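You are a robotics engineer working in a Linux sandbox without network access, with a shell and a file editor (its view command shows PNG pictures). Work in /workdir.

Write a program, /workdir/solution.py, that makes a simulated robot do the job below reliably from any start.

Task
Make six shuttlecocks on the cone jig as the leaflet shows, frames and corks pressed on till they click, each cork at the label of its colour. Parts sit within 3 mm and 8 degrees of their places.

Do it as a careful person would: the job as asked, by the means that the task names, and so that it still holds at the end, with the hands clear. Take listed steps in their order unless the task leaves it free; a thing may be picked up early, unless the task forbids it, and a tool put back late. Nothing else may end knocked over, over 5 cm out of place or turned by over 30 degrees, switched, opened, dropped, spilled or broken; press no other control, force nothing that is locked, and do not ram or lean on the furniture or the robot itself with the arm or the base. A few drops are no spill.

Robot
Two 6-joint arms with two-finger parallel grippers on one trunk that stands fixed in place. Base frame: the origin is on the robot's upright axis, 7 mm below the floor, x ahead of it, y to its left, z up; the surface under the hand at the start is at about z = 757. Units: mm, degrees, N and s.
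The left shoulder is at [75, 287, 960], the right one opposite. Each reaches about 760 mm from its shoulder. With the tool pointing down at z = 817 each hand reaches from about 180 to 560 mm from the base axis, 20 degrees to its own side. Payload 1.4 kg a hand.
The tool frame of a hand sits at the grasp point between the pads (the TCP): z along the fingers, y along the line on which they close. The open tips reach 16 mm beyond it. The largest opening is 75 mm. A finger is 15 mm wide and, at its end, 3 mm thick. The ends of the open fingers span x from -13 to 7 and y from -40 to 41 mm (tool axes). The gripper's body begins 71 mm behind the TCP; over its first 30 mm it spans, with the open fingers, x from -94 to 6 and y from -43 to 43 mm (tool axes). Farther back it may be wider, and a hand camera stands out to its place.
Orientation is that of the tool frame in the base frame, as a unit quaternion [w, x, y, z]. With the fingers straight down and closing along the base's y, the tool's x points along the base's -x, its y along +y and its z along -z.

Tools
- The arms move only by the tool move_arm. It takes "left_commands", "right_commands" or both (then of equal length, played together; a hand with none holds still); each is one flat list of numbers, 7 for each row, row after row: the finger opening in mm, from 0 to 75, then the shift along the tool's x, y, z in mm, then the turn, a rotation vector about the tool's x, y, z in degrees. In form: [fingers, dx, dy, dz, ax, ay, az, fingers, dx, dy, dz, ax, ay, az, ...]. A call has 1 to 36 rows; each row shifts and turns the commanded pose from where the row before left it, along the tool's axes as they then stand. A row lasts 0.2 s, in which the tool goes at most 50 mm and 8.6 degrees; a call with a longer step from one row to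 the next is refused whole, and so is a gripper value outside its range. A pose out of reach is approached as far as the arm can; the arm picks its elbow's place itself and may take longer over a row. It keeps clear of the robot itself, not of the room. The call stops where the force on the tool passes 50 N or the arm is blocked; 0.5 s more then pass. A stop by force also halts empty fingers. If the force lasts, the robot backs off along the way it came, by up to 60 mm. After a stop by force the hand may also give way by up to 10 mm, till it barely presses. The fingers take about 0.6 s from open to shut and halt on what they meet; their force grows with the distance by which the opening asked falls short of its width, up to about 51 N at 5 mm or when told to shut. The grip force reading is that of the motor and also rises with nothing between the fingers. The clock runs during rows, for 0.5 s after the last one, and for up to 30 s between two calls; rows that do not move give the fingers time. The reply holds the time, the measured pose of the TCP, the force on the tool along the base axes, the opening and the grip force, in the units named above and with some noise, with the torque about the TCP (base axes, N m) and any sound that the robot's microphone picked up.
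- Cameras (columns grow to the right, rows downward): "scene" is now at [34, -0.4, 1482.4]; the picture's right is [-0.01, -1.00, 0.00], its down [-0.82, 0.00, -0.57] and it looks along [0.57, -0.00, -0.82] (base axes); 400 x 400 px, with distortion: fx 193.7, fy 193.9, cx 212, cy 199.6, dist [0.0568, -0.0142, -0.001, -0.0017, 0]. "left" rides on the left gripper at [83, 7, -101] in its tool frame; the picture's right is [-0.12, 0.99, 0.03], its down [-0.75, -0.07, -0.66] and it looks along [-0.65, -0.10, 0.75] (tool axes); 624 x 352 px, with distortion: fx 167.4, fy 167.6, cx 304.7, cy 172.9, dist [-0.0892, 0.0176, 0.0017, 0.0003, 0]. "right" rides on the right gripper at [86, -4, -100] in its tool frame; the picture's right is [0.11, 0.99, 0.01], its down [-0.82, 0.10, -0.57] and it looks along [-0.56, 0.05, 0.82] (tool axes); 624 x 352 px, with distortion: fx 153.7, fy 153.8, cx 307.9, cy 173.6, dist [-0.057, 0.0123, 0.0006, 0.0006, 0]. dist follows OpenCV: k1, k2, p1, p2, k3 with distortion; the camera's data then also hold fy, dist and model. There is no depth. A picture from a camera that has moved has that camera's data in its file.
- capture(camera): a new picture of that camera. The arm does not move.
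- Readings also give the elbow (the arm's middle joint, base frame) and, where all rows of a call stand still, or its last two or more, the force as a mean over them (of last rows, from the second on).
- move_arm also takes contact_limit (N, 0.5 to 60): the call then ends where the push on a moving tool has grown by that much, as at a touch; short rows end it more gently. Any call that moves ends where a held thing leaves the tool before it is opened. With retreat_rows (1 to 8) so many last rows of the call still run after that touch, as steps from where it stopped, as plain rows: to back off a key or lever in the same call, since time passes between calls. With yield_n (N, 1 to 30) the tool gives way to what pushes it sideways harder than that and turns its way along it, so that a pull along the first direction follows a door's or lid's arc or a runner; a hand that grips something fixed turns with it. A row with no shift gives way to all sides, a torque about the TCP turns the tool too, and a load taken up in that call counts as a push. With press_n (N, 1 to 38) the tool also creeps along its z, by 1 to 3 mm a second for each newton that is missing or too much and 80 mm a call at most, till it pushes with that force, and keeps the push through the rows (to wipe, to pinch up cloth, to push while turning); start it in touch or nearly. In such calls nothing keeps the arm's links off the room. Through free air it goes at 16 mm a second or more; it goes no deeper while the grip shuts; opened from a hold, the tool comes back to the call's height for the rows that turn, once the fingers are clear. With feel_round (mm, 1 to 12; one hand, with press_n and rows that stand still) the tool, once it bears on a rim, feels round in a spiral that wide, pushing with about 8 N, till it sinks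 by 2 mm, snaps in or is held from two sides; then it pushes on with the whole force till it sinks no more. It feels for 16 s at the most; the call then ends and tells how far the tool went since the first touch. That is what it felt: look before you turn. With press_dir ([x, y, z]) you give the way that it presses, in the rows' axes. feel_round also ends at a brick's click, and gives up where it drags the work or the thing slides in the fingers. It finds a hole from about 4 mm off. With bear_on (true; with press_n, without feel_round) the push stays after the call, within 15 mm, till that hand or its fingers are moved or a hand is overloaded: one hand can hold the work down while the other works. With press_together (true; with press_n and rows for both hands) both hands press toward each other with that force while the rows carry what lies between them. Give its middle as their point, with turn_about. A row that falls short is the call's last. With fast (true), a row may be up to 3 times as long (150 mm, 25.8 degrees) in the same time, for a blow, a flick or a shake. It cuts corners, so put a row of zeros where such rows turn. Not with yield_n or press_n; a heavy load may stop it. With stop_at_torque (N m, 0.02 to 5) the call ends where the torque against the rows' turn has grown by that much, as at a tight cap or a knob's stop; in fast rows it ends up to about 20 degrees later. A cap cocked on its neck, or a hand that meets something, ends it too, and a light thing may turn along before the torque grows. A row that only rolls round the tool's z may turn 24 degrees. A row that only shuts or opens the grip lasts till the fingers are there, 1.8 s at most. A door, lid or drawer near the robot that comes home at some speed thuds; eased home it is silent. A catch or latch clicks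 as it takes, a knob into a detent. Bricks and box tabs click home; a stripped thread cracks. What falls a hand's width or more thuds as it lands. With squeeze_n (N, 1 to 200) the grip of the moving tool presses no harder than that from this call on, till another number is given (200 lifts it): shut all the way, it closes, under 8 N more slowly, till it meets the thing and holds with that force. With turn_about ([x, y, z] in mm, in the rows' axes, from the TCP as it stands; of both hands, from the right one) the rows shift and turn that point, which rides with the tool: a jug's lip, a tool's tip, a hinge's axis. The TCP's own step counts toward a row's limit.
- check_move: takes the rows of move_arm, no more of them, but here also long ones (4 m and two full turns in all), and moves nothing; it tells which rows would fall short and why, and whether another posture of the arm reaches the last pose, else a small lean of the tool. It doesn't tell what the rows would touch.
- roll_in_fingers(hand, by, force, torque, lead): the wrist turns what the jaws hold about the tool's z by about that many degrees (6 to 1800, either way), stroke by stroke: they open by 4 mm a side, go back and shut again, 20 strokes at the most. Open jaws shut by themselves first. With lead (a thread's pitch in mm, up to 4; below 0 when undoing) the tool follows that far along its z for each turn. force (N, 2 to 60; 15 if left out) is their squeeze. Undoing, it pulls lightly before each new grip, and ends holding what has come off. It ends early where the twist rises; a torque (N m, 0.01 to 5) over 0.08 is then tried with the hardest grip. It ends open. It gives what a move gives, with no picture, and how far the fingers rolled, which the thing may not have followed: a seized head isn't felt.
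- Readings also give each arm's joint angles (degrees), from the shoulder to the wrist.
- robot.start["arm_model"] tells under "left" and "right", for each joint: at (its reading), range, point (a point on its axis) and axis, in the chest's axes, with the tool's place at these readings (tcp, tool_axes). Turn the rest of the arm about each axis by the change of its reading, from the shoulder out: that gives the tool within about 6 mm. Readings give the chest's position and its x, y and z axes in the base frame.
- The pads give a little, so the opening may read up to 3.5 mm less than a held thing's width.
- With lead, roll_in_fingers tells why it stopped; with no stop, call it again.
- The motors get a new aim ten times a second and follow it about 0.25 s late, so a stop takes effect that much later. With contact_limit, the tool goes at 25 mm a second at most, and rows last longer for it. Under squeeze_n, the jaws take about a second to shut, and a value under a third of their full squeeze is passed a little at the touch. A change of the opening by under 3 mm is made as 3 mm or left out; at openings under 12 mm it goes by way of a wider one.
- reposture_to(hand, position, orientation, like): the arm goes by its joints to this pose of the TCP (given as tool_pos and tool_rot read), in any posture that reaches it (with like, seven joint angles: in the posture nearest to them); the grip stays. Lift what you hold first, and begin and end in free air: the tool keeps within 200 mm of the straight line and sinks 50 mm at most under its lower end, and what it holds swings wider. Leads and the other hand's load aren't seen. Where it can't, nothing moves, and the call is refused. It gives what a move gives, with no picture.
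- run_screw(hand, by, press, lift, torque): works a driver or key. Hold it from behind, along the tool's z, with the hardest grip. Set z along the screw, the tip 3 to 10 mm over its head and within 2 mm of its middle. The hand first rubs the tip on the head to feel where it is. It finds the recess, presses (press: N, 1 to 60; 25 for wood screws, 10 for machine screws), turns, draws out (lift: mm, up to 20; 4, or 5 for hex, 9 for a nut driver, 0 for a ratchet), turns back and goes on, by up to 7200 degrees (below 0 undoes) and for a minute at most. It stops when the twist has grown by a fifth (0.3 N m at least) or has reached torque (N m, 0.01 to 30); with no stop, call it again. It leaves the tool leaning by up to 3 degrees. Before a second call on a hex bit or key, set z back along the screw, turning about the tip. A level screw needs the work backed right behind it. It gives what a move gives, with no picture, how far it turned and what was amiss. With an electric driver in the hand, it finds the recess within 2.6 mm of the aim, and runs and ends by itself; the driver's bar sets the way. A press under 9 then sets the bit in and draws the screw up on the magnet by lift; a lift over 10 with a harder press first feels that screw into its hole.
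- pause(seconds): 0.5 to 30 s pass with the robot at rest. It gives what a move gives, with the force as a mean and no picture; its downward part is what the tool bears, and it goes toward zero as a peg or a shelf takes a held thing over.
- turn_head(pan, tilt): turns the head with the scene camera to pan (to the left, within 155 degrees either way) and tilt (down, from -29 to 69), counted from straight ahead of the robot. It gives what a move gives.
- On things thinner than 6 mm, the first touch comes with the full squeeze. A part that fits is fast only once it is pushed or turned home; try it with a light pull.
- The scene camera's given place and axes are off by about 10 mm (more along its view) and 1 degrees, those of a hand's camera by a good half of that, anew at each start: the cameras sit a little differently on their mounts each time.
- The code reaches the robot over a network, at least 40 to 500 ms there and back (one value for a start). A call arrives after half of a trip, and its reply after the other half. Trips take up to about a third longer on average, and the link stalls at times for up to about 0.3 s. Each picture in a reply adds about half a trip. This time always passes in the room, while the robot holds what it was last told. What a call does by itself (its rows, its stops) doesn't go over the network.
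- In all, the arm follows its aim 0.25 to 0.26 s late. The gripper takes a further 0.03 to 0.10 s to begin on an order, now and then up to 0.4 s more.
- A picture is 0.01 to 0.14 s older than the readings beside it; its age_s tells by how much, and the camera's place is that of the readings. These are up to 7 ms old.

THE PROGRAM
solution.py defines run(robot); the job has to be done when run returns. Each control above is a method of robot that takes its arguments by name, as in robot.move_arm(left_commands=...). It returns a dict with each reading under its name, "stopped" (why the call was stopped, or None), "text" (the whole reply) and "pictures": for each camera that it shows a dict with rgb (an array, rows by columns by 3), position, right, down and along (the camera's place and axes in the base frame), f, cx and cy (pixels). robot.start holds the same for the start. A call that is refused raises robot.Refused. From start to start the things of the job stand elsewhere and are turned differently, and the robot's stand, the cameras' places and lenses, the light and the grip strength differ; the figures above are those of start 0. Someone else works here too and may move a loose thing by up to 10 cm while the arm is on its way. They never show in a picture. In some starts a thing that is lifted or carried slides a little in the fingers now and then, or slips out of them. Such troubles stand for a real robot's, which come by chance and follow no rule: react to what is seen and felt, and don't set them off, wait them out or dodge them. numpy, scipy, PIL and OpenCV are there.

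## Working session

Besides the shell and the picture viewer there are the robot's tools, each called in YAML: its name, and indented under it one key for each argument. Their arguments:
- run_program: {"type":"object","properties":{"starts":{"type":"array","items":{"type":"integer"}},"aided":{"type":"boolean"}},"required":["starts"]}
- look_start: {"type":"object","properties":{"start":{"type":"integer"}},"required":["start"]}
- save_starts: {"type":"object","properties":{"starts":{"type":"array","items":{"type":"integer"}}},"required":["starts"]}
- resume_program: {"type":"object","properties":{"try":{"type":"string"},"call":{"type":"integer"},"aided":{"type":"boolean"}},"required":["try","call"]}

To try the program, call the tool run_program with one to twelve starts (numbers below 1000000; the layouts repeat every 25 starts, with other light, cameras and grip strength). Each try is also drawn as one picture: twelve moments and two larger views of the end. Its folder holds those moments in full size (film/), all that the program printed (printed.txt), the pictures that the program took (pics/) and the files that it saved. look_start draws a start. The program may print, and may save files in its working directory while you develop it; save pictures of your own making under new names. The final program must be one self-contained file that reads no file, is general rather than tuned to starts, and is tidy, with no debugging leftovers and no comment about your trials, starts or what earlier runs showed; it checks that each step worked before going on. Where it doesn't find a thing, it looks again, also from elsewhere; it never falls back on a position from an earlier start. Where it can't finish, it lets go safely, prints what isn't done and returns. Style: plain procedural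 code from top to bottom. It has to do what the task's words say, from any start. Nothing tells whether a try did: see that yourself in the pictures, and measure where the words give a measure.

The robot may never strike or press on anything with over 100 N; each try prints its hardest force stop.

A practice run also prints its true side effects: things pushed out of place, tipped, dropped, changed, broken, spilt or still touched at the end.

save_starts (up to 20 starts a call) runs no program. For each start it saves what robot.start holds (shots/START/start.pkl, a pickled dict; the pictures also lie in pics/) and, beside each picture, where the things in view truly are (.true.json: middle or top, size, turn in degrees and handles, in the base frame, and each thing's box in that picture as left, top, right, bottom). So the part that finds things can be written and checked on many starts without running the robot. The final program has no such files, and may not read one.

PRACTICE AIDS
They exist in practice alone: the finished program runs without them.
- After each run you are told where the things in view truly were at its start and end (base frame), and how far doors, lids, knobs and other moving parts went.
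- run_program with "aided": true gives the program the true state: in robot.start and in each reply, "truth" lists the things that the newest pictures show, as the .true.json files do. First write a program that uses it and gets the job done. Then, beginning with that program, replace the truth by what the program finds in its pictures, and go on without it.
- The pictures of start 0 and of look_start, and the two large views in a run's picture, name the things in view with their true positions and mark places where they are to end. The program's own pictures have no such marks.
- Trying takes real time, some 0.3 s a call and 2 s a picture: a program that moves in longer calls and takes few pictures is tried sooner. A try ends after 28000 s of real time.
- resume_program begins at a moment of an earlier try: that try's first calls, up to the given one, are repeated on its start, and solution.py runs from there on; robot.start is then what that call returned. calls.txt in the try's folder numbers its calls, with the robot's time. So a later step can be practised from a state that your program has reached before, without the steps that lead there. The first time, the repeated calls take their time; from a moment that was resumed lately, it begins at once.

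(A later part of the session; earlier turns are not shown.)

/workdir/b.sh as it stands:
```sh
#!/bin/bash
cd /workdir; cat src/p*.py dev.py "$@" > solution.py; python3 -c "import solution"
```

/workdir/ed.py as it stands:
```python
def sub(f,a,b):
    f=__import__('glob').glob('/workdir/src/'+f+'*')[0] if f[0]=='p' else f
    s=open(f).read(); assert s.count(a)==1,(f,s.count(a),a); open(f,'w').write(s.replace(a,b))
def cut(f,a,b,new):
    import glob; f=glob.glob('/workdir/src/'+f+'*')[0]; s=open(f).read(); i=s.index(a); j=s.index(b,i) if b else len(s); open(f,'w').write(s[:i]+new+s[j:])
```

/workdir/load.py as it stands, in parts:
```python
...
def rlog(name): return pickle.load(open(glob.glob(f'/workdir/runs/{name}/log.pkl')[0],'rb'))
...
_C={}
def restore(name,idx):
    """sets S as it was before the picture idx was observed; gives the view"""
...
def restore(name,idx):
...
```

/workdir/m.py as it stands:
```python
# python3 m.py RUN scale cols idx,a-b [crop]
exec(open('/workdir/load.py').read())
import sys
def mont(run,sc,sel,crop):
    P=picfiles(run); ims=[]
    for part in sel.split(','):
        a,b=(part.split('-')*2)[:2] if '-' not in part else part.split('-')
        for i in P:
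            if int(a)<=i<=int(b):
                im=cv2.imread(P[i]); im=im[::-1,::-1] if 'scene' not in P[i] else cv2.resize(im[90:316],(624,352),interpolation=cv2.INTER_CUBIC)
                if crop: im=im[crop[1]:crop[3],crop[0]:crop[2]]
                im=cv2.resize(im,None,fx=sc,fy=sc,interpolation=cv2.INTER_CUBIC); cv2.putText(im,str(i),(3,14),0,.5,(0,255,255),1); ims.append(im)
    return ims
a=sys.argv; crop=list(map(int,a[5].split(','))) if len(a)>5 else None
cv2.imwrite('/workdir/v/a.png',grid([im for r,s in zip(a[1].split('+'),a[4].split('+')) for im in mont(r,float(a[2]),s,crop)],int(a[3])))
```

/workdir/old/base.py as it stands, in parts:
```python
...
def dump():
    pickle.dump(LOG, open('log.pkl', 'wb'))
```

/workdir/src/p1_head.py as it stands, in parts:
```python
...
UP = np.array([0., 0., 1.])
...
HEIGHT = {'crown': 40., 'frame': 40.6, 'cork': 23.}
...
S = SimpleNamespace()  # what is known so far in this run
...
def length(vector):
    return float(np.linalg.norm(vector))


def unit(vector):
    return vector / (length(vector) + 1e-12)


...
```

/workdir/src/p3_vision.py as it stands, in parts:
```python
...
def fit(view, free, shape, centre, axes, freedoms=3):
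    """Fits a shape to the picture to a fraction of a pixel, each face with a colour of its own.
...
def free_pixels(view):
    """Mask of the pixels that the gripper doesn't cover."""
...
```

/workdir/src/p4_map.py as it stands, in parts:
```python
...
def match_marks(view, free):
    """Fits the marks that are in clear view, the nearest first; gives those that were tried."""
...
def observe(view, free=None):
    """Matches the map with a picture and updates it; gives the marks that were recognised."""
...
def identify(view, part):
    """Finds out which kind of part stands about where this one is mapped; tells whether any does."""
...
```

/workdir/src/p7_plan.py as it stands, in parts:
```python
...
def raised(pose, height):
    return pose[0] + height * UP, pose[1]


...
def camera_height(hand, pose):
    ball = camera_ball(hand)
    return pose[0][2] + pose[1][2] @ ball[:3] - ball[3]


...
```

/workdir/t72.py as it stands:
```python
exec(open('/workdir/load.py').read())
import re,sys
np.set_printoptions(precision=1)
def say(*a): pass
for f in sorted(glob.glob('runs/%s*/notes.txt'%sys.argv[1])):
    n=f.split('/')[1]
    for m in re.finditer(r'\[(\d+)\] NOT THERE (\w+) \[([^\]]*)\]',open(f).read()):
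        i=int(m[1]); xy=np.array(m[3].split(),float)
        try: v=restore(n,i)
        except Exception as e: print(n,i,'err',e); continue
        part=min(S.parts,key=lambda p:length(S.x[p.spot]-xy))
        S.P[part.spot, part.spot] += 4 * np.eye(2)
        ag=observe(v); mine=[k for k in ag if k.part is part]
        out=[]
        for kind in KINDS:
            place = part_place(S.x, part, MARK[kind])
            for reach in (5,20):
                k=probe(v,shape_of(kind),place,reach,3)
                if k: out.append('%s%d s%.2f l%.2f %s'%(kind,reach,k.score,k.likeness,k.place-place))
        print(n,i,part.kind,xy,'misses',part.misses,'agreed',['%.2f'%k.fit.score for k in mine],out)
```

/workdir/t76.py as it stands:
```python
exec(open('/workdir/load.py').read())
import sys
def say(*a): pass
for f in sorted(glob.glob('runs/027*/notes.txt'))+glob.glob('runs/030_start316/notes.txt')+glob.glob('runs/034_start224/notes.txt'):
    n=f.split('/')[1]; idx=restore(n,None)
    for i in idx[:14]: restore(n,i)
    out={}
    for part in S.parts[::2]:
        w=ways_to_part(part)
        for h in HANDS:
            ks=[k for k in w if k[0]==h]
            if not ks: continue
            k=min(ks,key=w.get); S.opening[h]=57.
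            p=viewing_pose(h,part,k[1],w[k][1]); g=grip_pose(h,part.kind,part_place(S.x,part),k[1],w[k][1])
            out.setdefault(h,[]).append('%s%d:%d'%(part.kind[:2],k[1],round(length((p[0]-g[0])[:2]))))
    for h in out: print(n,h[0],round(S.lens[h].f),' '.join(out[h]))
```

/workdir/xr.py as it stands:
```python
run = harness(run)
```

run_program:
  starts: [316,323,304,230]
  aided: true

```text
start 316: the program ran to its end; ended at 1401 s after 637 calls; force stops 0; side effects: none; picture: runs/035_start316/film.png
truly, at the start (base frame, mm): feather crown middle [596.0, 364.0, 765.0], turned -52.0 degrees; feather crown middle [373.0, 318.0, 765.0], turned -57.0 degrees; feather crown middle [380.0, 12.0, 765.0], turned 149.0 degrees; feather crown middle [396.0, -278.0, 765.0], turned 107.0 degrees; feather crown middle [615.0, 262.0, 765.0], turned 79.0 degrees; feather crown middle [760.0, 269.0, 765.0], turned 128.0 degrees; nylon frame middle [369.0, -117.0, 765.0], turned -78.0 degrees; green-striped cork middle [439.0, -376.0, 756.0], turned -108.0 degrees; nylon frame middle [498.0, 226.0, 765.0], turned 24.0 degrees; green-striped cork middle [327.0, -451.0, 756.0], turned 6.0 degrees; nylon frame middle [565.0, -170.0, 765.0], turned -86.0 degrees; blue-striped cork middle [671.0, -347.0, 756.0], turned 4.0 degrees; nylon frame middle [509.0, -180.0, 765.0], turned -27.0 degrees; blue-striped cork middle [554.0, -466.0, 756.0], turned 159.0 degrees; nylon frame middle [479.0, -264.0, 765.0], turned -73.0 degrees; red-striped cork middle [326.0, -277.0, 756.0], turned -173.0 degrees
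truly, at the end (base frame, mm): feather crown middle [588.0, 106.0, 779.0], turned -78.0 degrees; feather crown middle [501.0, 111.0, 779.0], turned -87.0 degrees; feather crown middle [576.0, -79.0, 779.0], turned 128.0 degrees; feather crown middle [489.0, -74.0, 779.0], turned 133.0 degrees; feather crown middle [582.0, 13.0, 779.0], turned 54.0 degrees; feather crown middle [495.0, 19.0, 779.0], turned 95.0 degrees; nylon frame middle [495.0, 19.0, 814.0], turned -57.0 degrees; green-striped cork middle [501.0, 111.0, 840.0], turned -83.0 degrees; nylon frame middle [501.0, 111.0, 814.0], turned 9.0 degrees; green-striped cork middle [371.0, -389.0, 756.0], turned 7.0 degrees; nylon frame middle [565.0, -170.0, 765.0], turned -86.0 degrees; blue-striped cork middle [671.0, -347.0, 756.0], turned 4.0 degrees; nylon frame middle [509.0, -180.0, 765.0], turned -27.0 degrees; blue-striped cork middle [495.0, 19.0, 840.0], turned -146.0 degrees; nylon frame middle [489.0, -74.0, 814.0], turned -48.0 degrees; red-striped cork middle [489.0, -74.0, 840.0], turned -151.0 degrees
Not done: the far cone at the green label lacks its frame, cork.
Not done: the far cone at the blue label lacks its frame, cork.

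start 323: the program ran to its end; ended at 1561 s after 644 calls; force stops 0; side effects: none; picture: runs/035_start323/film.png
truly, at the start (base frame, mm): feather crown middle [724.0, -52.0, 764.0], turned -44.0 degrees; feather crown middle [287.0, 431.0, 764.0], turned 154.0 degrees; feather crown middle [560.0, -196.0, 764.0], turned 118.0 degrees; feather crown middle [510.0, -82.0, 764.0], turned -80.0 degrees; feather crown middle [496.0, 318.0, 764.0], turned -39.0 degrees; feather crown middle [500.0, 424.0, 764.0], turned 55.0 degrees; nylon frame middle [435.0, -97.0, 764.0], turned -29.0 degrees; green-striped cork middle [693.0, -326.0, 756.0], turned 50.0 degrees; nylon frame middle [348.0, -124.0, 764.0], turned -21.0 degrees; green-striped cork middle [476.0, -206.0, 756.0], turned 11.0 degrees; nylon frame middle [289.0, 314.0, 764.0], turned -73.0 degrees; blue-striped cork middle [656.0, -266.0, 756.0], turned -76.0 degrees; nylon frame middle [357.0, 140.0, 764.0], turned -176.0 degrees; blue-striped cork middle [541.0, -287.0, 756.0], turned -73.0 degrees; nylon frame middle [573.0, -123.0, 764.0], turned -159.0 degrees; red-striped cork middle [720.0, -196.0, 756.0], turned -152.0 degrees
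truly, at the end (base frame, mm): feather crown middle [567.0, 111.0, 779.0], turned -2.0 degrees; feather crown middle [477.0, 103.0, 779.0], turned 110.0 degrees; feather crown middle [485.0, 8.0, 779.0], turned 146.0 degrees; feather crown middle [605.0, 65.0, 782.0], turned -90.0 degrees; feather crown middle [469.0, 199.0, 779.0], turned -56.0 degrees; feather crown middle [559.0, 206.0, 779.0], turned 26.0 degrees; nylon frame middle [485.0, 8.0, 815.0], turned -21.0 degrees; green-striped cork middle [559.0, 206.0, 842.0], turned 135.0 degrees; nylon frame middle [567.0, 111.0, 815.0], turned 16.0 degrees; green-striped cork middle [469.0, 199.0, 842.0], turned 76.0 degrees; nylon frame middle [477.0, 103.0, 815.0], turned -102.0 degrees; blue-striped cork middle [477.0, 103.0, 842.0], turned -36.0 degrees; nylon frame middle [469.0, 199.0, 815.0], turned -161.0 degrees; blue-striped cork middle [567.0, 111.0, 842.0], turned 1.0 degrees; nylon frame middle [573.0, -123.0, 764.0], turned -159.0 degrees; red-striped cork middle [720.0, -196.0, 756.0], turned -152.0 degrees
Not done: the far cone at the red label lacks its crown, frame, cork.

start 304: the program ran to its end; ended at 1202 s after 560 calls; force stops 0; side effects: none; picture: runs/035_start304/film.png
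truly, at the start (base frame, mm): feather crown middle [342.0, 232.0, 769.0], turned -137.0 degrees; feather crown middle [434.0, 405.0, 769.0], turned 128.0 degrees; feather crown middle [623.0, -128.0, 769.0], turned -147.0 degrees; feather crown middle [529.0, -233.0, 769.0], turned 124.0 degrees; feather crown middle [500.0, 261.0, 769.0], turned 160.0 degrees; feather crown middle [641.0, 205.0, 769.0], turned 84.0 degrees; nylon frame middle [322.0, -76.0, 769.0], turned -96.0 degrees; green-striped cork middle [417.0, -258.0, 761.0], turned -12.0 degrees; nylon frame middle [303.0, -152.0, 769.0], turned -116.0 degrees; green-striped cork middle [357.0, -312.0, 761.0], turned 9.0 degrees; nylon frame middle [398.0, -93.0, 769.0], turned 178.0 degrees; blue-striped cork middle [594.0, -251.0, 761.0], turned -17.0 degrees; nylon frame middle [448.0, -111.0, 769.0], turned -39.0 degrees; blue-striped cork middle [698.0, -297.0, 761.0], turned -3.0 degrees; nylon frame middle [316.0, 44.0, 769.0], turned -56.0 degrees; red-striped cork middle [528.0, -314.0, 761.0], turned -171.0 degrees
truly, at the end (base frame, mm): feather crown middle [467.0, 84.0, 782.0], turned -151.0 degrees; feather crown middle [469.0, 174.0, 782.0], turned 81.0 degrees; feather crown middle [548.0, -9.0, 782.0], turned -130.0 degrees; feather crown middle [463.0, -6.0, 782.0], turned 150.0 degrees; feather crown middle [554.0, 171.0, 782.0], turned 151.0 degrees; feather crown middle [551.0, 81.0, 782.0], turned 70.0 degrees; nylon frame middle [467.0, 84.0, 816.0], turned -71.0 degrees; green-striped cork middle [469.0, 174.0, 841.0], turned 61.0 degrees; nylon frame middle [469.0, 174.0, 816.0], turned -72.0 degrees; green-striped cork middle [554.0, 171.0, 841.0], turned 96.0 degrees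; nylon frame middle [554.0, 171.0, 816.0], turned -149.0 degrees; blue-striped cork middle [467.0, 84.0, 841.0], turned 20.0 degrees; nylon frame middle [463.0, -6.0, 816.0], turned -29.0 degrees; blue-striped cork middle [551.0, 81.0, 841.0], turned 70.0 degrees; nylon frame middle [551.0, 81.0, 816.0], turned -36.0 degrees; red-striped cork middle [463.0, -6.0, 841.0], turned -133.0 degrees

start 230: the program ran to its end; ended at 1489 s after 576 calls; force stops 0; side effects: none; picture: runs/035_start230/film.png
truly, at the start (base frame, mm): feather crown middle [367.0, -40.0, 760.0], turned 16.0 degrees; feather crown middle [417.0, 110.0, 760.0], turned -27.0 degrees; feather crown middle [592.0, 178.0, 760.0], turned -2.0 degrees; feather crown middle [508.0, -177.0, 760.0], turned 94.0 degrees; feather crown middle [550.0, 278.0, 760.0], turned 84.0 degrees; feather crown middle [760.0, 312.0, 760.0], turned 137.0 degrees; nylon frame middle [497.0, 337.0, 760.0], turned 165.0 degrees; green-striped cork middle [478.0, -323.0, 752.0], turned -140.0 degrees; nylon frame middle [397.0, -342.0, 760.0], turned 10.0 degrees; green-striped cork middle [360.0, -280.0, 752.0], turned 12.0 degrees; nylon frame middle [433.0, -141.0, 760.0], turned -20.0 degrees; blue-striped cork middle [426.0, -420.0, 752.0], turned -13.0 degrees; nylon frame middle [407.0, -268.0, 760.0], turned -102.0 degrees; blue-striped cork middle [672.0, -420.0, 752.0], turned 64.0 degrees; nylon frame middle [593.0, -227.0, 760.0], turned -34.0 degrees; red-striped cork middle [480.0, -474.0, 752.0], turned -112.0 degrees
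truly, at the end (base frame, mm): feather crown middle [611.0, 85.0, 774.0], turned 41.0 degrees; feather crown middle [604.0, -92.0, 774.0], turned -54.0 degrees; feather crown middle [523.0, 1.0, 774.0], turned -19.0 degrees; feather crown middle [520.0, -88.0, 774.0], turned 100.0 degrees; feather crown middle [527.0, 89.0, 774.0], turned 59.0 degrees; feather crown middle [607.0, -3.0, 774.0], turned 78.0 degrees; nylon frame middle [527.0, 89.0, 807.0], turned 138.0 degrees; green-striped cork middle [527.0, 89.0, 832.0], turned 133.0 degrees; nylon frame middle [520.0, -88.0, 807.0], turned 41.0 degrees; green-striped cork middle [611.0, 85.0, 832.0], turned 75.0 degrees; nylon frame middle [611.0, 85.0, 807.0], turned 7.0 degrees; blue-striped cork middle [523.0, 1.0, 832.0], turned 37.0 degrees; nylon frame middle [607.0, -3.0, 807.0], turned -79.0 degrees; blue-striped cork middle [607.0, -3.0, 832.0], turned 103.0 degrees; nylon frame middle [523.0, 1.0, 807.0], turned -11.0 degrees; red-striped cork middle [520.0, -88.0, 832.0], turned -65.0 degrees
```

```bash
cd /workdir && cat all.sh nn.sh n.sh; ./all.sh 035 130 | head -90
```

```text
#!/bin/bash
for d in /workdir/runs/$1_*; do n=$(basename $d); echo "== $n $(cat $d/printed.txt)"; /workdir/nn.sh $n ${2:-70} | paste -sd';' | sed 's/  */ /g'; done
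#!/bin/bash
# unusual notes only
/workdir/n.sh $1 | sed "s/[][,()']//g; s/  */ /g" | grep -vE '^[0-9]+ (peck 0|lowered|FEW MARKS 1|OVERVIEW True *$|calibrated|seen|END|overview 6 6 6 0|hover|held|fitted|pick|press [0-9.]+ True|set down.*True)' | cut -c1-${2:-130}
#!/bin/bash
sed 's/array//g; s/np.float64//g; s/\.0\b//g; s/  */ /g' /workdir/runs/$1/notes.txt | cut -c1-${2:-220}
== 035_start230 
70 IDENTIFIED crown crown 765.9 316.6 770.4 316.8;72 FEW MARKS 0 False;76 HELD UNFIT 0.30 0. -0.3 0.9;116 NOT THERE crown 553.9 280.5;119 overview 3 6 6 0;274 SEEN 45.00 0.00 2 1 2;422 STOP stopped in row 13 right hand: the held thing left the tool; the comm;422 HEARD : thud;422 LOST cork stopped in row 13 right hand: the held thing left the tool; the commanded pose is now the measured one;429 overview 0 0 4 0;429 INSPECT cork 342.9 -106.3 0 1;560 peck 1 -1.6 -0.5 1.5
== 035_start304 
5 overview 6 6 7 0;23 CALIBRATED right 2 5 5 2;26 overview 6 5 7 0;26 INSPECT cork 365.5 -310.8 0 7;30 INSPECT cork 465.4 -105.8 2 6;33 IDENTIFIED cork frame 466.3 -105.5 457.2 -110.1
== 035_start316 Not done: the far cone at the green label lacks its frame, cork.
Not done: the far cone at the blue label lacks its frame, cork.
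26 INSPECT cork 328.7 -455.3 0 2;29 NOT THERE cork 328.5 -455.4;32 overview 6 6 7 0;32 INSPECT cork 329.6 -281.1 0 7;36 INSPECT cork 242.2 -679.1 0 6;39 NOT THERE cork 242.2 -679.1;89 FEW MARKS 0 False;94 HELD UNFIT 0.68 -0.1 -1.3 0.1;98 FEW MARKS 0 True;194 NOT THERE frame 487.6 -326.8;197 overview 0 5 7 1;197 INSPECT cork 247.6 -671.3 0 6;200 NOT THERE cork 247.6 -671.3;203 overview 0 5 6 1;206 NOT THERE frame 572.8 -171. ;209 overview 0 4 6 2;212 NOT THERE frame 516.7 -181. ;215 overview 0 3 7 3;215 INSPECT cork 248.4 -675.3 0 6;218 NOT THERE cork 248.4 -675.3;221 overview 0 3 6 3;301 SEARCH frame;307 overview 0 3 6 0;311 NOT THERE frame 518.7 -184. ;314 overview 0 2 6 1;318 NOT THERE frame 571.2 -172. ;321 overview 0 1 6 2;324 NOT THERE frame 484.1 -329.9;327 overview 0 0 6 3;327 INSPECT cork 373.3 -388.5 0 0;331 INSPECT cork 673.7 -351. 0 0;335 INSPECT cork 441.8 -376.5 0 0;339 INSPECT cork 555.3 -468.1 0 0;343 INSPECT cork 331.1 -209. 0 0;347 SEARCH frame;353 overview 0 2 7 0;353 INSPECT cork 583.9 -175.3 0 1;357 IDENTIFIED cork frame 583.8 -175.3 571.7 -172.1;361 NOT THERE frame 570.8 -172.4;364 overview 0 2 6 1;367 NOT THERE frame 484.4 -325.9;370 overview 0 1 7 1;370 INSPECT cork 584.5 -175.3 0 1;374 NOT THERE cork 584.5 -175.3;377 overview 0 1 6 2;380 NOT THERE frame 514.7 -182.2;383 overview 0 0 6 3;383 SEARCH frame;387 overview 0 3 6 0;390 NOT THERE frame 487.2 -327.5;393 overview 0 2 6 1;396 NOT THERE frame 571.3 -171.9;399 overview 0 1 6 2;402 NOT THERE frame 515.1 -181.8;405 overview 0 0 6 3;508 SEARCH frame;514 overview 0 3 3 0;517 NOT THERE frame 486.6 -331.4;520 overview 0 2 3 1;524 NOT THERE frame 570.7 -172.4;527 overview 0 1 3 2;531 NOT THERE frame 515. -182.1;534 overview 0 0 3 3;534 SEARCH frame;538 overview 0 3 3 0;567 NOT THERE frame 570.2 -172.4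;570 overview 0 1 3 1;573 NOT THERE frame 514.2 -182. ;576 overview 0 0 3 2;576 SEARCH frame;580 overview 0 2 3 0;583 NOT THERE frame 571.1 -171.7;586 overview 0 1 4 1;586 INSPECT cork 240.2 -669.3 0 1;589 NOT THERE cork 240.2 -669.3;592 overview 0 1 3 1;595 NOT THERE frame 515.4 -182.1;598 overview 0 0 3 2
== 035_start323 Not done: the far cone at the red label lacks its crown, frame, cork.
5 overview 6 5 7 0;23 CALIBRATED right 2 8 5 2;26 overview 6 5 7 0;26 INSPECT cork 295. 325.6 0 7;29 IDENTIFIED cork frame 295. 325.8 288.6 316.7;58 HELD UNFIT 0.14 -0. 0. -0.;61 STOP stopped in row 12 left hand: the held thing left the tool; the comma;61 LOST crown stopped in row 12 left hand: the held thing left the tool; the commanded pose is now the measured one;68 SEEN 45.00 0.00 0 None 0;71 overview 4 6 6 0;77 FEW MARKS 0 False;83 HELD UNFIT 0.59 -0.1 1.3 0. ;87 FEW MARKS 0 True;106 HELD BACK 4.8 -1.6 13.1;108 HELD BACK 15.3 -3.8 44.6;110 HELD BACK 15.9 -3.5 45.8;112 HELD BACK 16.6 -3.5 45.5;118 HELD BACK 9.5 0.1 15. ;120 HELD BACK 17.5 0.4 45.5;122 HELD BACK 18. 0.6 46.8;124 HELD BACK 18.5 -0.2 46.8;126 peck 1 17. 5.5 55.6;134 peck 2 0.7 -0.7 2.3;161 NOT THERE crown 559.5 -194.3;164 overview 2 6 6 0;178 SLID 1.50;200 HELD UNFIT 0.11 0.1 -0.8 0. ;212 SEARCH crown;218 overview 0 6 6 0;218 INSPECT cork 693. -323.1 0 0;223 INSPECT cork 585. -258.6 0 0;227 INSPECT frame 347.2 -121.9 0 0;233 INSPECT cork 655.8 -262.8 0 0;240 INSPECT frame 406.1 299.5 0 0;246 INSPECT cork 540.8 -284.4 0 0;252 INSPECT frame 355. 141.6 0 0;258 INSPECT cork 719.9 -192.1 0 0;265 INSPECT frame 434.4 -94.1 0 0;269 INSPECT cork 475.4 -202.6 0 0;273 INSPECT frame 571.6 -120.3 0 0;277 SEARCH crown;283 overview 0 6 6 0;283 SEARCH crown;287 overview 0 6 6 0;561 SEEN -45.00 0.00 3 2 3;618 SEARCH crown;624 overview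 0 1 1 0;624 SEARCH crown;628 overview 0 1 1 0;628 SEARCH crown;632 overview 0 1 1 0
```

```bash
cd /workdir && python3 t72.py 035_start316 | head -8; python3 m.py 035_start316+035_start323 0.8 3 29,194,206+56-71
```

```text
035_start316 29 cork [ 328.5 -455.4] misses 1 agreed [] []
035_start316 39 cork [ 242.2 -679.1] misses 1 agreed [] []
035_start316 194 frame [ 487.6 -326.8] misses 1 agreed [] []
035_start316 200 cork [ 247.6 -671.3] misses 1 agreed [] []
035_start316 206 frame [ 572.8 -171. ] misses 1 agreed [] []
035_start316 212 frame [ 516.7 -181. ] misses 1 agreed [] []
035_start316 218 cork [ 248.4 -675.3] misses 1 agreed [] []
035_start316 311 frame [ 518.7 -184. ] misses 1 agreed [] []
```

View /workdir/v/a.png

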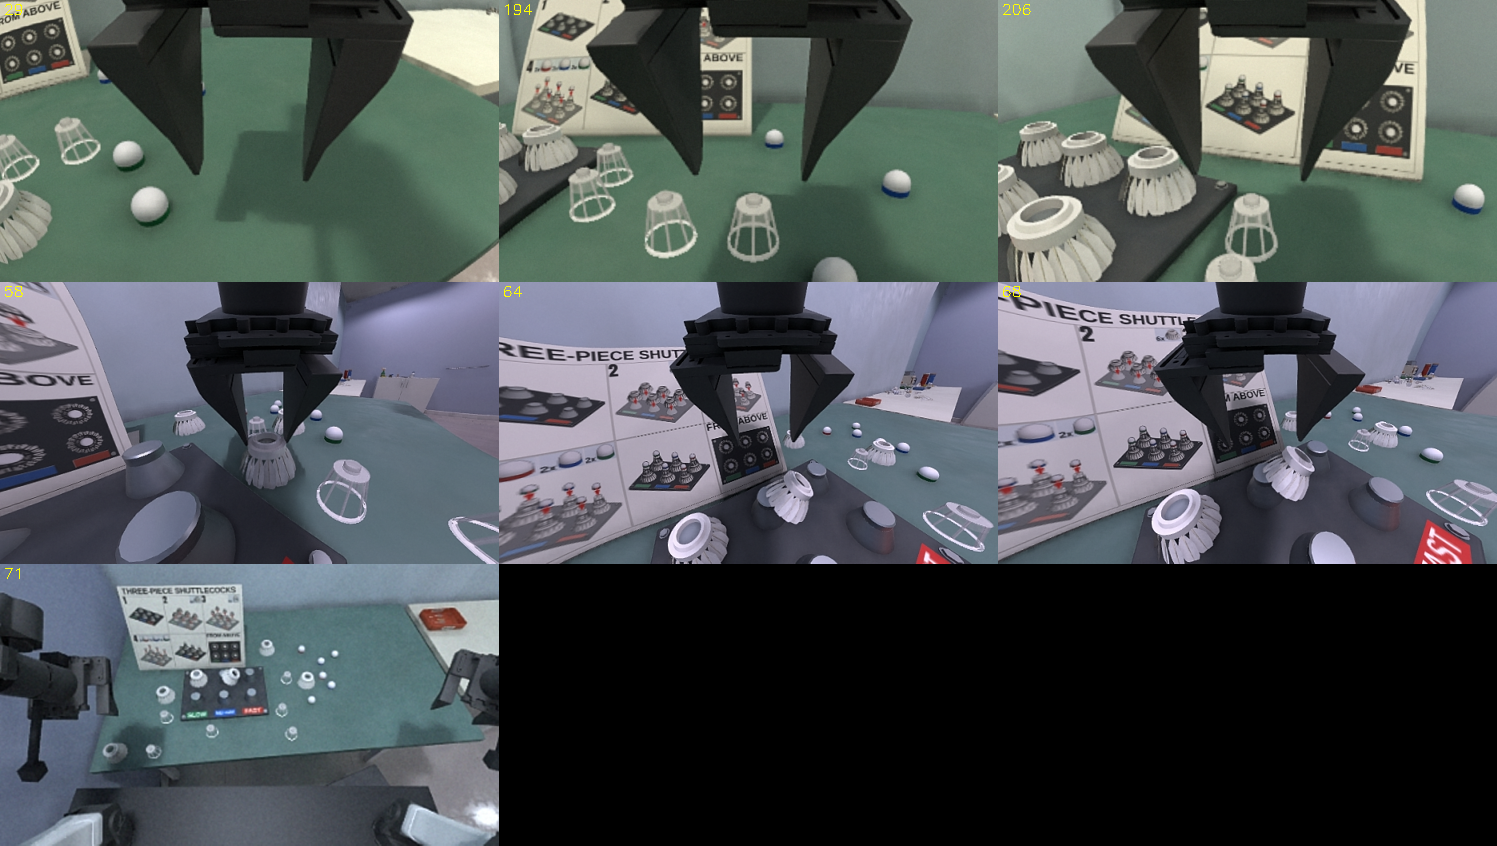

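```bash
cd /workdir && cat > t77.py <<'E'
exec(open('/workdir/load.py').read())
import sys
def say(*a): pass
rows=[]
for n in sys.argv[2:]:
    idx=restore(n,None); L=_C[n][0]
    for i in idx[10::2]:
        v=restore(n,i)
        if v.camera=='scene' or S.held: continue
        T=next((L[j][2]['truth'] for j in range(i,-1,-1) if L[j][2].get('truth')),None)
        for m in match_marks(v,free_pixels(v)):
            if m.part and length(m.centre)<260:
                d=min([length(np.array(t['centre'][:2])-S.x[m.part.spot]) for t in T if m.part.kind in t['name']],default=99)
                rows.append((n,i,m.part.kind,v.lens.f,length(m.centre),m.fit.score,d,length(m.fit.centre-m.centre),unit(m.centre)@m.axes[:,2]))
pickle.dump(rows,open(sys.argv[1],'wb'))
E
python3 t77.py /tmp/a.pkl 035_start316 035_start230 027_start224 & python3 t77.py /tmp/b.pkl 035_start304 035_start323 027_start208; wait
python3 - <<'E'
import pickle,numpy as np
R=pickle.load(open('/tmp/a.pkl','rb'))+pickle.load(open('/tmp/b.pkl','rb'))
for kind,r in (('crown',31.3),('frame',19.8),('cork',13.35)):
    for flo,fhi in ((0,200),(200,270),(270,400)):
        out=[]
        for lo,hi in ((0,.45),(.45,.6),(.6,.75),(.75,.9),(.9,1.1),(1.1,1.5),(1.5,3)):
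            s=[x[5] for x in R if x[2]==kind and flo<=x[3]<fhi and lo<=x[4]/x[3]<hi and x[6]<14 and x[7]<6]
            out.append('%3d %.2f %.2f'%(len(s),*np.percentile(s,[5,50])) if len(s)>2 else ' '*13)
        print(kind,flo,' | '.join(out))
print([(x[2],round(x[4]/x[3],2),round(x[5],2),round(x[7])) for x in R if x[6]>=14 and x[5]<.45][:60])
E
```

```text
crown 0               |               |               |  11 0.38 0.53 |  13 0.55 0.63 |   9 0.52 0.70 |              
crown 200               |               |   3 0.63 0.63 |               |               |               |              
crown 270               |   4 0.47 0.54 |               |               |               |               |              
frame 0               |               |               |  10 0.61 0.67 |  31 0.60 0.75 |  30 0.64 0.76 |   3 0.74 0.75
frame 200               |               |               |               |               |   3 0.83 0.84 |              
frame 270               |  15 0.40 0.47 |   6 0.57 0.64 |   3 0.66 0.66 |               |               |              
cork 0               |               |   4 0.70 0.88 |  12 0.81 0.90 |  42 0.83 0.93 |  46 0.89 0.94 |              
cork 200               |               |               |               |               |               |              
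cork 270               |  13 0.75 0.87 |  11 0.75 0.87 |   5 0.88 0.90 |               |               |              
[('cork', 0.56, np.float64(0.11), 1), ('cork', 0.56, np.float64(0.08), 3), ('crown', 0.73, np.float64(0.01), 1), ('crown', 0.95, np.float64(0.1), 4)]
```

```bash
cd /workdir && python3 - <<'E'
from ed import sub
sub('p3', "return SimpleNamespace(centre=centre, axes=axes, spread=spread, score=score)", "return SimpleNamespace(centre=centre, axes=axes, spread=spread, score=score, mm_per_pixel=length(centre) / lens.f)")
sub('p3', "min(.5, length(match.centre) / (19 * shape[0][1]))", "min(.5, 8 * match.mm_per_pixel / shape[0][1])")
E
cat > t78.py <<'E'
exec(open('/workdir/load.py').read())
import re,sys
def say(*a): pass
for f in sorted(glob.glob('runs/%s*/notes.txt'%sys.argv[1])):
    n=f.split('/')[1]; out=[]
    for m in re.finditer(r'\[(\d+)\] NOT THERE (\w+) \[([^\]]*)\]',open(f).read()):
        i=int(m[1]); xy=np.array(m[3].split(),float)
        try: v=restore(n,i)
        except Exception as e: continue
        L=_C[n][0]; T=next((L[j][2]['truth'] for j in range(i,-1,-1) if L[j][2].get('truth')),[])
        part=min(S.parts,key=lambda p:length(S.x[p.spot]-xy))
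        S.P[part.spot, part.spot] += 4 * np.eye(2); observe(v)
        d=min([length(np.array(t['centre'][:2])-xy) for t in T],default=-1)
        out.append('%s%d:%d/%d'%(part.kind[:2],i,identify(v,part),d))
    if out: print(n,' '.join(out))
E
python3 t78.py 03; python3 t78.py 027; echo; grep -c . /dev/null; for d in runs/01[5-9]* runs/02* runs/03*; do [ -f $d/calls.txt ] && grep -q "left the tool" $d/calls.txt $d/notes.txt 2>/dev/null && echo "$d $(grep -h LOST $d/notes.txt 2>/dev/null| cut -d' ' -f1-3 | paste -sd' ') $(head -c 70 $d/printed.txt | head -1)"; done; ls -d runs/01[5-9]* runs/02* | wc -l; head -5 runs/029_start323/calls.txt | cut -c1-200
```

```text
030_start316 fr184:1/64 fr190:1/9 fr196:1/9 fr282:1/11 fr289:1/9 fr295:1/65 fr324:1/6 fr330:1/6 fr336:1/67 co346:0/246 co353:0/24 fr385:1/8
030_start323 cr145:0/79
031_start323 fr125:0/13
034_start166 fr137:0/5 fr273:0/5
034_start218 fr88:0/52
034_start224 fr219:1/17 fr292:1/73
034_start323 fr50:1/89
035_start230 cr116:0/80
035_start316 co29:0/78 co39:0/317 fr194:1/63 co200:0/308 fr206:1/7 fr212:1/7 co218:0/311 fr311:1/10 fr318:1/6 fr324:1/64 fr361:1/6 fr367:1/67 co374:1/20 fr380:1/6 fr390:1/68 fr396:1/6 fr402:1/6 fr517:1/129 fr524:1/6 fr531:1/6 fr567:1/5 fr573:1/5 fr583:1/6 co589:0/309 fr595:1/6
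035_start323 cr161:0/72
027_start217 fr245:0/96
027_start218 cr98:1/8 cr176:1/7
027_start219 cr29:0/63
027_start223 cr100:0/44
027_start224 cr35:0/104
027_start235 fr304:0/56

0
runs/023_start127 [474] LOST cork 
runs/023_start133 [442] LOST frame [665] LOST frame [1098] LOST frame Not done: the far cone at the green label lacks its frame, cork.
runs/024_start171 [75] LOST crown Not done: the far cone at the blue label lacks its crown, frame, cork.
runs/035_start230 [422] LOST cork 
runs/035_start323 [61] LOST crown Not done: the far cone at the red label lacks its crown, frame, cork.
108
1 1.7 s move_arm
2 3.7 s move_arm
3 5.3 s turn_head
4 5.6 s capture
5 6.6 s capture
```

```bash
cd /workdir && ./nn.sh 023_start133 90 | head -30 | paste -sd';'; python3 m.py 024_start171+023_start133+034_start166 0.6 4 76-86+443-452,666-674+137,273; grep -c SLID runs/02[2-7]*/notes.txt runs/035*/notes.txt | grep -v ":0" | sed 's/runs.//; s/.notes.txt//' | paste -sd' '; ls runs/02[2-7]*/notes.txt | wc -l
```

```text
5 overview 6 4 14 0;26 overview 6 5 13 0;26 OVERVIEW False cork 5 369.5 -71.7;27 overview 6 5 13 0;27 INSPECT cork 369.5 -71.7 5 13;30 NOT THERE cork 369.5 -71.7;33 overview 6 5 13 1;33 INSPECT cork 548.7 -125.4 0 13;36 NOT THERE cork 548.7 -125.3;39 overview 6 6 12 2;39 INSPECT cork 483.4 20.8 1 12;42 NOT THERE cork 483.4 20.8;45 overview 7 6 11 3;45 INSPECT cork 314.9 -542.6 0 18;49 INSPECT cork 473. 99.1 0 17;54 NOT THERE cork 474. 98.8;57 overview 7 6 11 4;57 INSPECT crown 464.2 -39.2 0 17;60 NOT THERE crown 470.2 -42.2;63 overview 6 6 12 3;63 INSPECT cork 373.1 -116.3 1 11;66 NOT THERE cork 373.1 -116.3;69 overview 6 6 12 3;69 INSPECT cork 387.7 -86.2 1 11;69 INSPECT cork 559.4 -132.9 0 10;72 NOT THERE cork 559.1 -133. ;75 overview 7 6 11 4;75 INSPECT crown 466.4 -67.6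 0 16;78 NOT THERE crown 466.4 -67.6;81 overview 6 6 12 5
023_start133:6 024_start145:1 024_start171:8 026_start204:1 026_start206:1 026_start209:5 026_start215:2 027_start218:1 027_start230:1 027_start234:1 027_start235:1 035_start323:1
49
```

View /workdir/v/a.png

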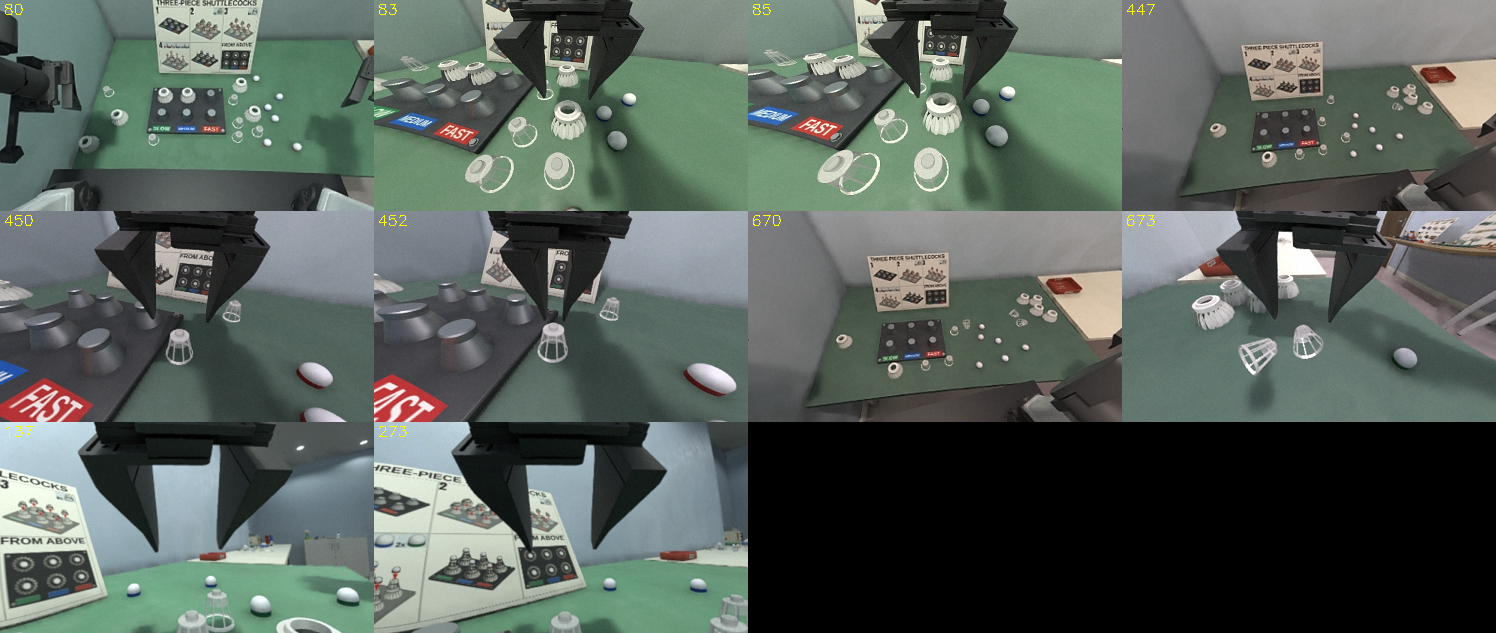

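```bash
cd /workdir && python3 - <<'E'
from ed import sub
sub('p7', '''    place, axes = raised(pose, max(35., 75 - pose[0][2], HEIGHT[part.kind] + 45 - camera_height(hand, pose)))
''', '''    height = max(35., 75 - pose[0][2], HEIGHT[part.kind] + 45 - camera_height(hand, pose))
    (place, axes), step = raised(pose, height), -5 * ahead - (height - 35) / 8 * UP
''')
sub('p7', "(place - 5 * ahead, axes)", "(place + step, axes)")
sub('p7', "        place = place - 5 * ahead\n", "        place = place + step\n")
E
python3 t76.py | grep -E "230 l|316 r|034"; python3 - <<'E'
exec(open('/workdir/load.py').read())
for n,i,k in (('023_start127',474,'cork'),('024_start171',75,'crown'),('035_start230',422,'cork'),('035_start323',61,'crown')):
    L=rlog(n)
    for j in range(i-3,i+1):
        nm,kw,d=L[j]; h='left' if 'left_commands' in kw else 'right'
        print(n,j,nm,d.get('t'),len(kw.get(h+'_commands',[]))//7,d.get(h+'_tool_pos'),d.get(h+'_opening'),(d.get('stopped') or '')[:20])
    T=next(L[j][2]['truth'] for j in range(i,i+12) if L[j][0]=='capture' and L[j][1]['camera']=='scene')
    print([(t['centre'],t['size']) for t in T if k in t['name']])
E
./nn.sh 024_start171 60 | head -30 | paste -sd';'; cat src/p5*.py
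```

```text
027_start230 l 213 cr56:25 cr12:0 fr48:0 fr28:0 fr60:32 co44:0
030_start316 r 320 co12:0 co12:0 co36:10 co12:0 cr12:15 fr52:25 fr12:5 fr16:10
034_start224 l 285 cr40:0 cr12:0 cr12:0 fr12:0 cr12:0 fr40:0 fr32:0 fr52:15
034_start224 r 184 cr12:0 co12:0 fr12:0 cr52:5 fr12:0 fr12:0 fr12:0
023_start127 471 capture None 0 None None 
023_start127 472 move_arm 1010.2 5 [580.4, -443.0, 790.0] 26.5 
023_start127 473 move_arm 1012.0 6 [582.8, -444.3, 922.9] 26.5 
023_start127 474 move_arm 1018.0 36 [308.2, 34.7, 796.3] 0.0 stopped in row 26 (r
[([317.0, 20.0, 761.0], [27.0, 27.0, 24.0]), ([318.0, -80.0, 761.0], [27.0, 27.0, 24.0]), ([571.0, 39.0, 851.0], [27.0, 27.0, 24.0]), ([609.0, -318.0, 761.0], [27.0, 27.0, 24.0]), ([549.0, -377.0, 761.0], [27.0, 27.0, 24.0])]
024_start171 72 move_arm 154.8 36 [260.3, 321.1, 1068.8] 0.0 
024_start171 73 move_arm 155.9 2 [260.4, 321.1, 1068.8] 0.0 
024_start171 74 move_arm 157.1 2 [260.4, 321.1, 1068.8] 0.0 
024_start171 75 move_arm 164.8 35 [489.5, 30.7, 862.7] 0.0 
[([387.0, 321.0, 774.0], [67.0, 67.0, 43.0]), ([273.0, 408.0, 774.0], [67.0, 67.0, 43.0]), ([490.0, 37.0, 790.0], [67.0, 67.0, 43.0]), ([489.0, 138.0, 790.0], [67.0, 67.0, 43.0]), ([560.0, -203.0, 774.0], [67.0, 67.0, 43.0]), ([412.0, -241.0, 774.0], [67.0, 67.0, 43.0])]
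035_start230 419 capture None 0 None None 
035_start230 420 move_arm 1071.7 4 [475.4, -321.7, 783.0] 23.8 
035_start230 421 move_arm 1073.9 6 [474.6, -321.8, 889.2] 23.8 
035_start230 422 move_arm 1078.0 29 [356.8, -53.2, 868.3] 0.0 stopped in row 13 (r
[([341.0, -109.0, 752.0], [24.0, 24.0, 21.0]), ([360.0, -280.0, 752.0], [24.0, 24.0, 21.0]), ([426.0, -420.0, 752.0], [24.0, 24.0, 21.0]), ([607.0, -3.0, 832.0], [24.0, 24.0, 21.0]), ([480.0, -474.0, 752.0], [24.0, 24.0, 21.0])]
035_start323 58 capture None 0 None None 
035_start323 59 move_arm 116.1 4 [511.4, -85.1, 823.9] 39.9 
035_start323 60 move_arm 118.3 4 [510.9, -84.9, 884.5] 39.9 
035_start323 61 move_arm 121.6 24 [568.7, 111.7, 854.6] 22.4 stopped in row 12 (l
[([724.0, -52.0, 764.0], [64.0, 64.0, 40.0]), ([287.0, 431.0, 764.0], [64.0, 64.0, 40.0]), ([560.0, -196.0, 764.0], [64.0, 64.0, 40.0]), ([559.0, 78.0, 792.0], [64.0, 64.0, 40.0]), ([496.0, 318.0, 764.0], [64.0, 64.0, 40.0]), ([559.0, 206.0, 779.0], [64.0, 64.0, 40.0])]
64 SLID 5.50;71 STOP stopped in row 4 left hand: the held thing left the ;75 LOST crown None;80 overview 4 6 6 0;123 peck 1 0.7 -0.1 12.4;127 peck 2 0.9 -0.3 12.1;128 SLID -0.75;135 peck 3 0.1 -0.3 12.4;138 SLID -0.75;143 peck 4 0.3 -0.2 11.7;144 SLID -0.75;151 peck 5 0.3 -1. 12.1;159 peck 6 0.4 0. 11.4;160 SLID -0.75;167 peck 7 0.3 -0.1 12. ;175 peck 8 0.7 0. 11.6;183 peck 9 0.5 -0.2 11.2;184 SLID -0.75;191 peck 10 0.7 -0.1 11.9;199 peck 11 0.6 -0.3 11.4;207 peck 12 0.9 -0.3 11.4;215 peck 13 1.1 -0.4 11. ;217 STOP stopped in row 7 left hand: the held thing left the;218 SLID 1.75;223 set down 400. 320. 0. False;227 overview 2 6 8 0;227 INSPECT cork 601.5 77.4 0 8;231 NOT THERE cork 601. 76.7;234 overview 3 6 6 0;249 SLID 0.75
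# ---------------------------------------------------------------- overview from the head camera

def table_points(view, height):
    """For every pixel, the point at this height over the table that it shows."""
    eye, axes = camera_pose(S.x, view)
    ways = view.lens.rays @ axes.T
    return eye[:2] + ways[..., :2] * (height - eye[2]) / np.minimum(ways[..., 2:], -.01)


def sample(view, image, points):
    """The values that an image of this view has at points in the table frame."""
    eye, axes = camera_pose(S.x, view)
    u, v = np.moveaxis(pixel(view.lens, (points - eye) @ axes), -1, 0)
    return ndimage.map_coordinates(image.astype(np.float32), [v, u], order=1, mode='nearest')


def mesh(xs, ys, height):
    return np.stack(np.meshgrid(xs, ys, [height], indexing='ij'), -1)[:, :, 0]


def greenness_of(view):
    """How green each pixel is, from 0 for grey to 1 for the table, and the table's colour."""
    def green(rgb):
        return np.log(rgb[..., 1] ** 2 / rgb[..., 0] / rgb[..., 2])

    x, y = np.moveaxis(table_points(view, 0.), -1, 0)
    smooth = blur(view.rgb, .8) + 1
    middle = smooth[(x > 280) & (x < 700) & (y > -550) & (y < 350)]
    colour, grey = np.median(middle, 0), np.percentile(green(middle), 12)
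    return (green(smooth) - grey) / (green(colour) - grey), colour


def split_table(view):
    """Masks of the bare green table and of its whole top, and the table's colour."""
    greenness, colour = greenness_of(view)
    within = inland(table_points(view, 0.)).min(-1) > 4
    bare = within & (greenness > .55) & (blur(view.rgb[..., 1], .8) > .2 * colour[1])
    blobs, _ = ndimage.label(ndimage.binary_opening(bare, iterations=2))
    largest = blobs == np.argmax(np.bincount(blobs.ravel())[1:]) + 1
    top = np.zeros(bare.shape, np.uint8)
    cv2.fillConvexPoly(top, cv2.convexHull(cv2.findNonZero(largest.astype(np.uint8))), 1)
    return bare & (top > 0), top > 0, colour


def find_jig(view):
    """Enters the dark plate in the map; tells whether its cones and labels are seen there."""
    greenness, colour = greenness_of(view)
    dark = np.clip(1 - greenness, 0, 1) * (blur(view.rgb[..., 1], .8) < 1.2 * colour[1])
    grid = mesh(np.arange(150, 900, 4), np.arange(-480, 500, 4), PLATE_TOP)
    plan, options = sample(view, dark, grid), []
    for turn in np.radians(np.arange(-20, 21, 2)):
        for scale in np.arange(.88, 1.15, .03):
            points = mesh(np.arange(-200, 201, 4), np.arange(-220, 221, 4), 0) @ rot([0, 0, turn]) / scale
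            beyond = (np.abs(points[..., :2]) - PLATE_HALF).max(-1)
            model = np.float32(beyond < 0)
            _, score, _, (column, row) = cv2.minMaxLoc(cv2.matchTemplate(plan - .42, model, cv2.TM_CCORR))
            options.append((score, turn, scale, *grid[row + 50, column + 55, :2]))
    _, turn, scale, *middle = max(options)
    S.x[SCALE], S.x[JIG] = scale, np.r_[middle - rot([0, 0, turn])[:2, :2] @ PLATE_MIDDLE, turn]
    return sum(mark.found for mark in match_marks(view, free_pixels(view))) >= 6


def inland(points):
    """How far points lie inside the table's near edge and inside its left edge."""
    return (points[..., :2] - S.corner) @ S.table_axes * [1, -1]


def find_edges(view):
    """Notes the table's near left corner and the directions of its edges."""
    def edge(points, steps):
        profile = sample(view, greenness, middle + points).mean(1)
        fall = profile[:-4] - profile[4:]
        return fall.max(), steps[2 + np.argmax(fall)]

    greenness, middle, options = np.clip(greenness_of(view)[0], 0, 1.2), np.r_[S.x[JIG][:2], 0], []
    nearer, leftward = np.arange(-120, -400, -3), np.arange(220, 560, 3)
    for turn in np.radians(np.arange(-14, 14.1, .5)):
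        axes = rot([0, 0, turn])
        near = edge(mesh(nearer, np.arange(-520, 250, 12), 0) @ axes.T, nearer)
        left = edge(mesh(np.arange(-160, 280, 10), leftward, 0).swapaxes(0, 1) @ axes.T, leftward)
        options.append((near[0] + left[0], turn, near[1], left[1]))
    _, turn, *corner = max(options)
    S.table_axes = rot([0, 0, turn])[:2, :2]
    S.corner = middle[:2] + S.table_axes @ corner


def on_leaflet(along, height):
    return S.leaflet.foot + S.leaflet.axes @ [height * np.tan(LEAFLET_LEAN), along, height]


def find_leaflet(view, bare, pale):
    """Notes the foot line and the width of the standing leaflet."""
    blobs, _ = ndimage.label(ndimage.binary_opening(ndimage.binary_fill_holes(pale), np.ones((3, 25))))
    sheet = blobs == np.argmax(np.bincount(blobs.ravel(), minlength=2)[1:]) + 1
    columns = np.flatnonzero(sheet.any(0))
    foot = table_points(view, 0.)[len(sheet) - 1 - np.argmax(sheet[::-1, columns], 0), columns]
    pairs = [(a, b) for a in foot[::4] for b in foot[::4] if a[1] - b[1] > 150]
    if not pairs:
        return
    foot = foot[max((np.abs((foot - a) @ unit((b - a)[::-1] * [1, -1])) < 7 for a, b in pairs), key=np.sum)]
    slope = np.polyfit(foot[:, 1], foot[:, 0], 1)[0]
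    S.leaflet = SimpleNamespace(foot=np.r_[foot.mean(0), 0], axes=rot([0, 0, -np.arctan(slope)]))
    steps, ends = np.arange(150, 270, 2), []
    for side in (1, -1):
        points = np.array([[on_leaflet(side * along, height) for height in range(6, 110, 4)] for along in steps])
        green = sample(view, bare, points).mean(1)
        ends.append(side * steps[np.argmin(np.cumsum(np.minimum(green, .6) - .15))])
    S.leaflet.foot, S.leaflet.half_width = on_leaflet(np.mean(ends), 0), (ends[0] - ends[1]) / 2


def find_surroundings(view):
    find_edges(view)
    bare, top, colour = split_table(view)
    find_leaflet(view, bare, top & ~bare & (blur(view.rgb[..., 0], .6) > 1.25 * colour[0]))


def whiteness(view):
    """How much paler than the bare table each pixel is; zero off the table and on the fixtures."""
    bare, top, colour = split_table(view)
    red = view.rgb[..., 0]
    ground = blur(red * bare, 5) / (blur(bare.astype(np.float32), 5) + 1e-3)
    ratio = colour[0] / colour[1]
    greyness = cv2.dilate(blur(red - ratio * view.rgb[..., 1], .8), disc_kernel(1)) / (1 - ratio)
    pale = np.minimum(red - ground, 1.5 * greyness) / np.sqrt(np.maximum(ground, 10) * colour[0])
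    free = cv2.erode(top.astype(np.uint8), disc_kernel(1))
    eye, axes = camera_pose(S.x, view)
    plate = [on_jig(S.x, np.r_[PLATE_MIDDLE + PLATE_HALF * [a, b], PLATE_TOP]) for a in (-1, 1) for b in (-1, 1)]
    hide(free, pixel(view.lens, (plate - eye) @ axes), 0)
    for mark in landmarks():
        if mark.seat:
            hide(free, outline(view.lens, mark.shape, (mark_places(S.x, [mark])[0] - eye) @ axes, axes.T), 1)
    for hand in HANDS:
        place, turn = tool_pose(hand)
        hide(free, pixel(view.lens, (place + hand_balls(hand, S.opening[hand])[:-4, :3] @ turn.T - eye) @ axes), 0)
    if S.leaflet:
        sheet = [on_leaflet(side * S.leaflet.half_width, height) for side in (-1, 1) for height in (0, 290)]
        hide(free, pixel(view.lens, (sheet - eye) @ axes), 1)
    return (np.maximum(pale, 0) * free).astype(np.float32)


def spot_parts(view, pale):
    """Explains the pale blobs of a picture as standing parts; gives (likeness, kind, place)."""
    eye, axes = camera_pose(S.x, view)
    pale, spotted = pale.copy(), []
    for _ in range(40):
        _, peak, _, uv = cv2.minMaxLoc(blur(pale, 2.5))
        if peak < .12:
            break
        padded, options = cv2.copyMakeBorder(pale, 6, 6, 6, 6, cv2.BORDER_CONSTANT), []
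        for kind in KINDS:
            shape = shape_of(kind)
            centre = (np.r_[on_level(view, uv, HEIGHT[kind] / 2)[:2], MARK[kind] * S.x[SCALE]] - eye) @ axes
            rows, columns = window(view.lens, outline(view.lens, shape, centre, axes.T), 3)
            model = template(draw(shape, view.lens.rays[rows, columns], centre, axes.T))
            area = padded[rows.start:rows.stop + 12, columns.start:columns.stop + 12]
            _, likeness, _, shift = cv2.minMaxLoc(cv2.matchTemplate(area, model, cv2.TM_CCOEFF_NORMED))
            gain = cv2.matchTemplate(area, model, cv2.TM_CCORR)[shift[1], shift[0]] / length(model)
            shift = np.array(shift) - 6
            place = on_level(view, pixel(view.lens, centre) + shift, MARK[kind] * S.x[SCALE])
            options.append((gain * likeness, likeness, kind, place, outline(view.lens, shape, centre, axes.T) + shift))
        _, likeness, kind, place, pixels = max(options, key=lambda option: option[0])
        spotted.append((likeness, kind, place))
        hide(pale, pixels, 1)
        cv2.circle(pale, uv, 2, 0, -1)
    return sorted(spotted, key=lambda spot: -spot[0])
```

```bash
cd /workdir && ./b.sh xr.py
```

```text
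(no output)
```

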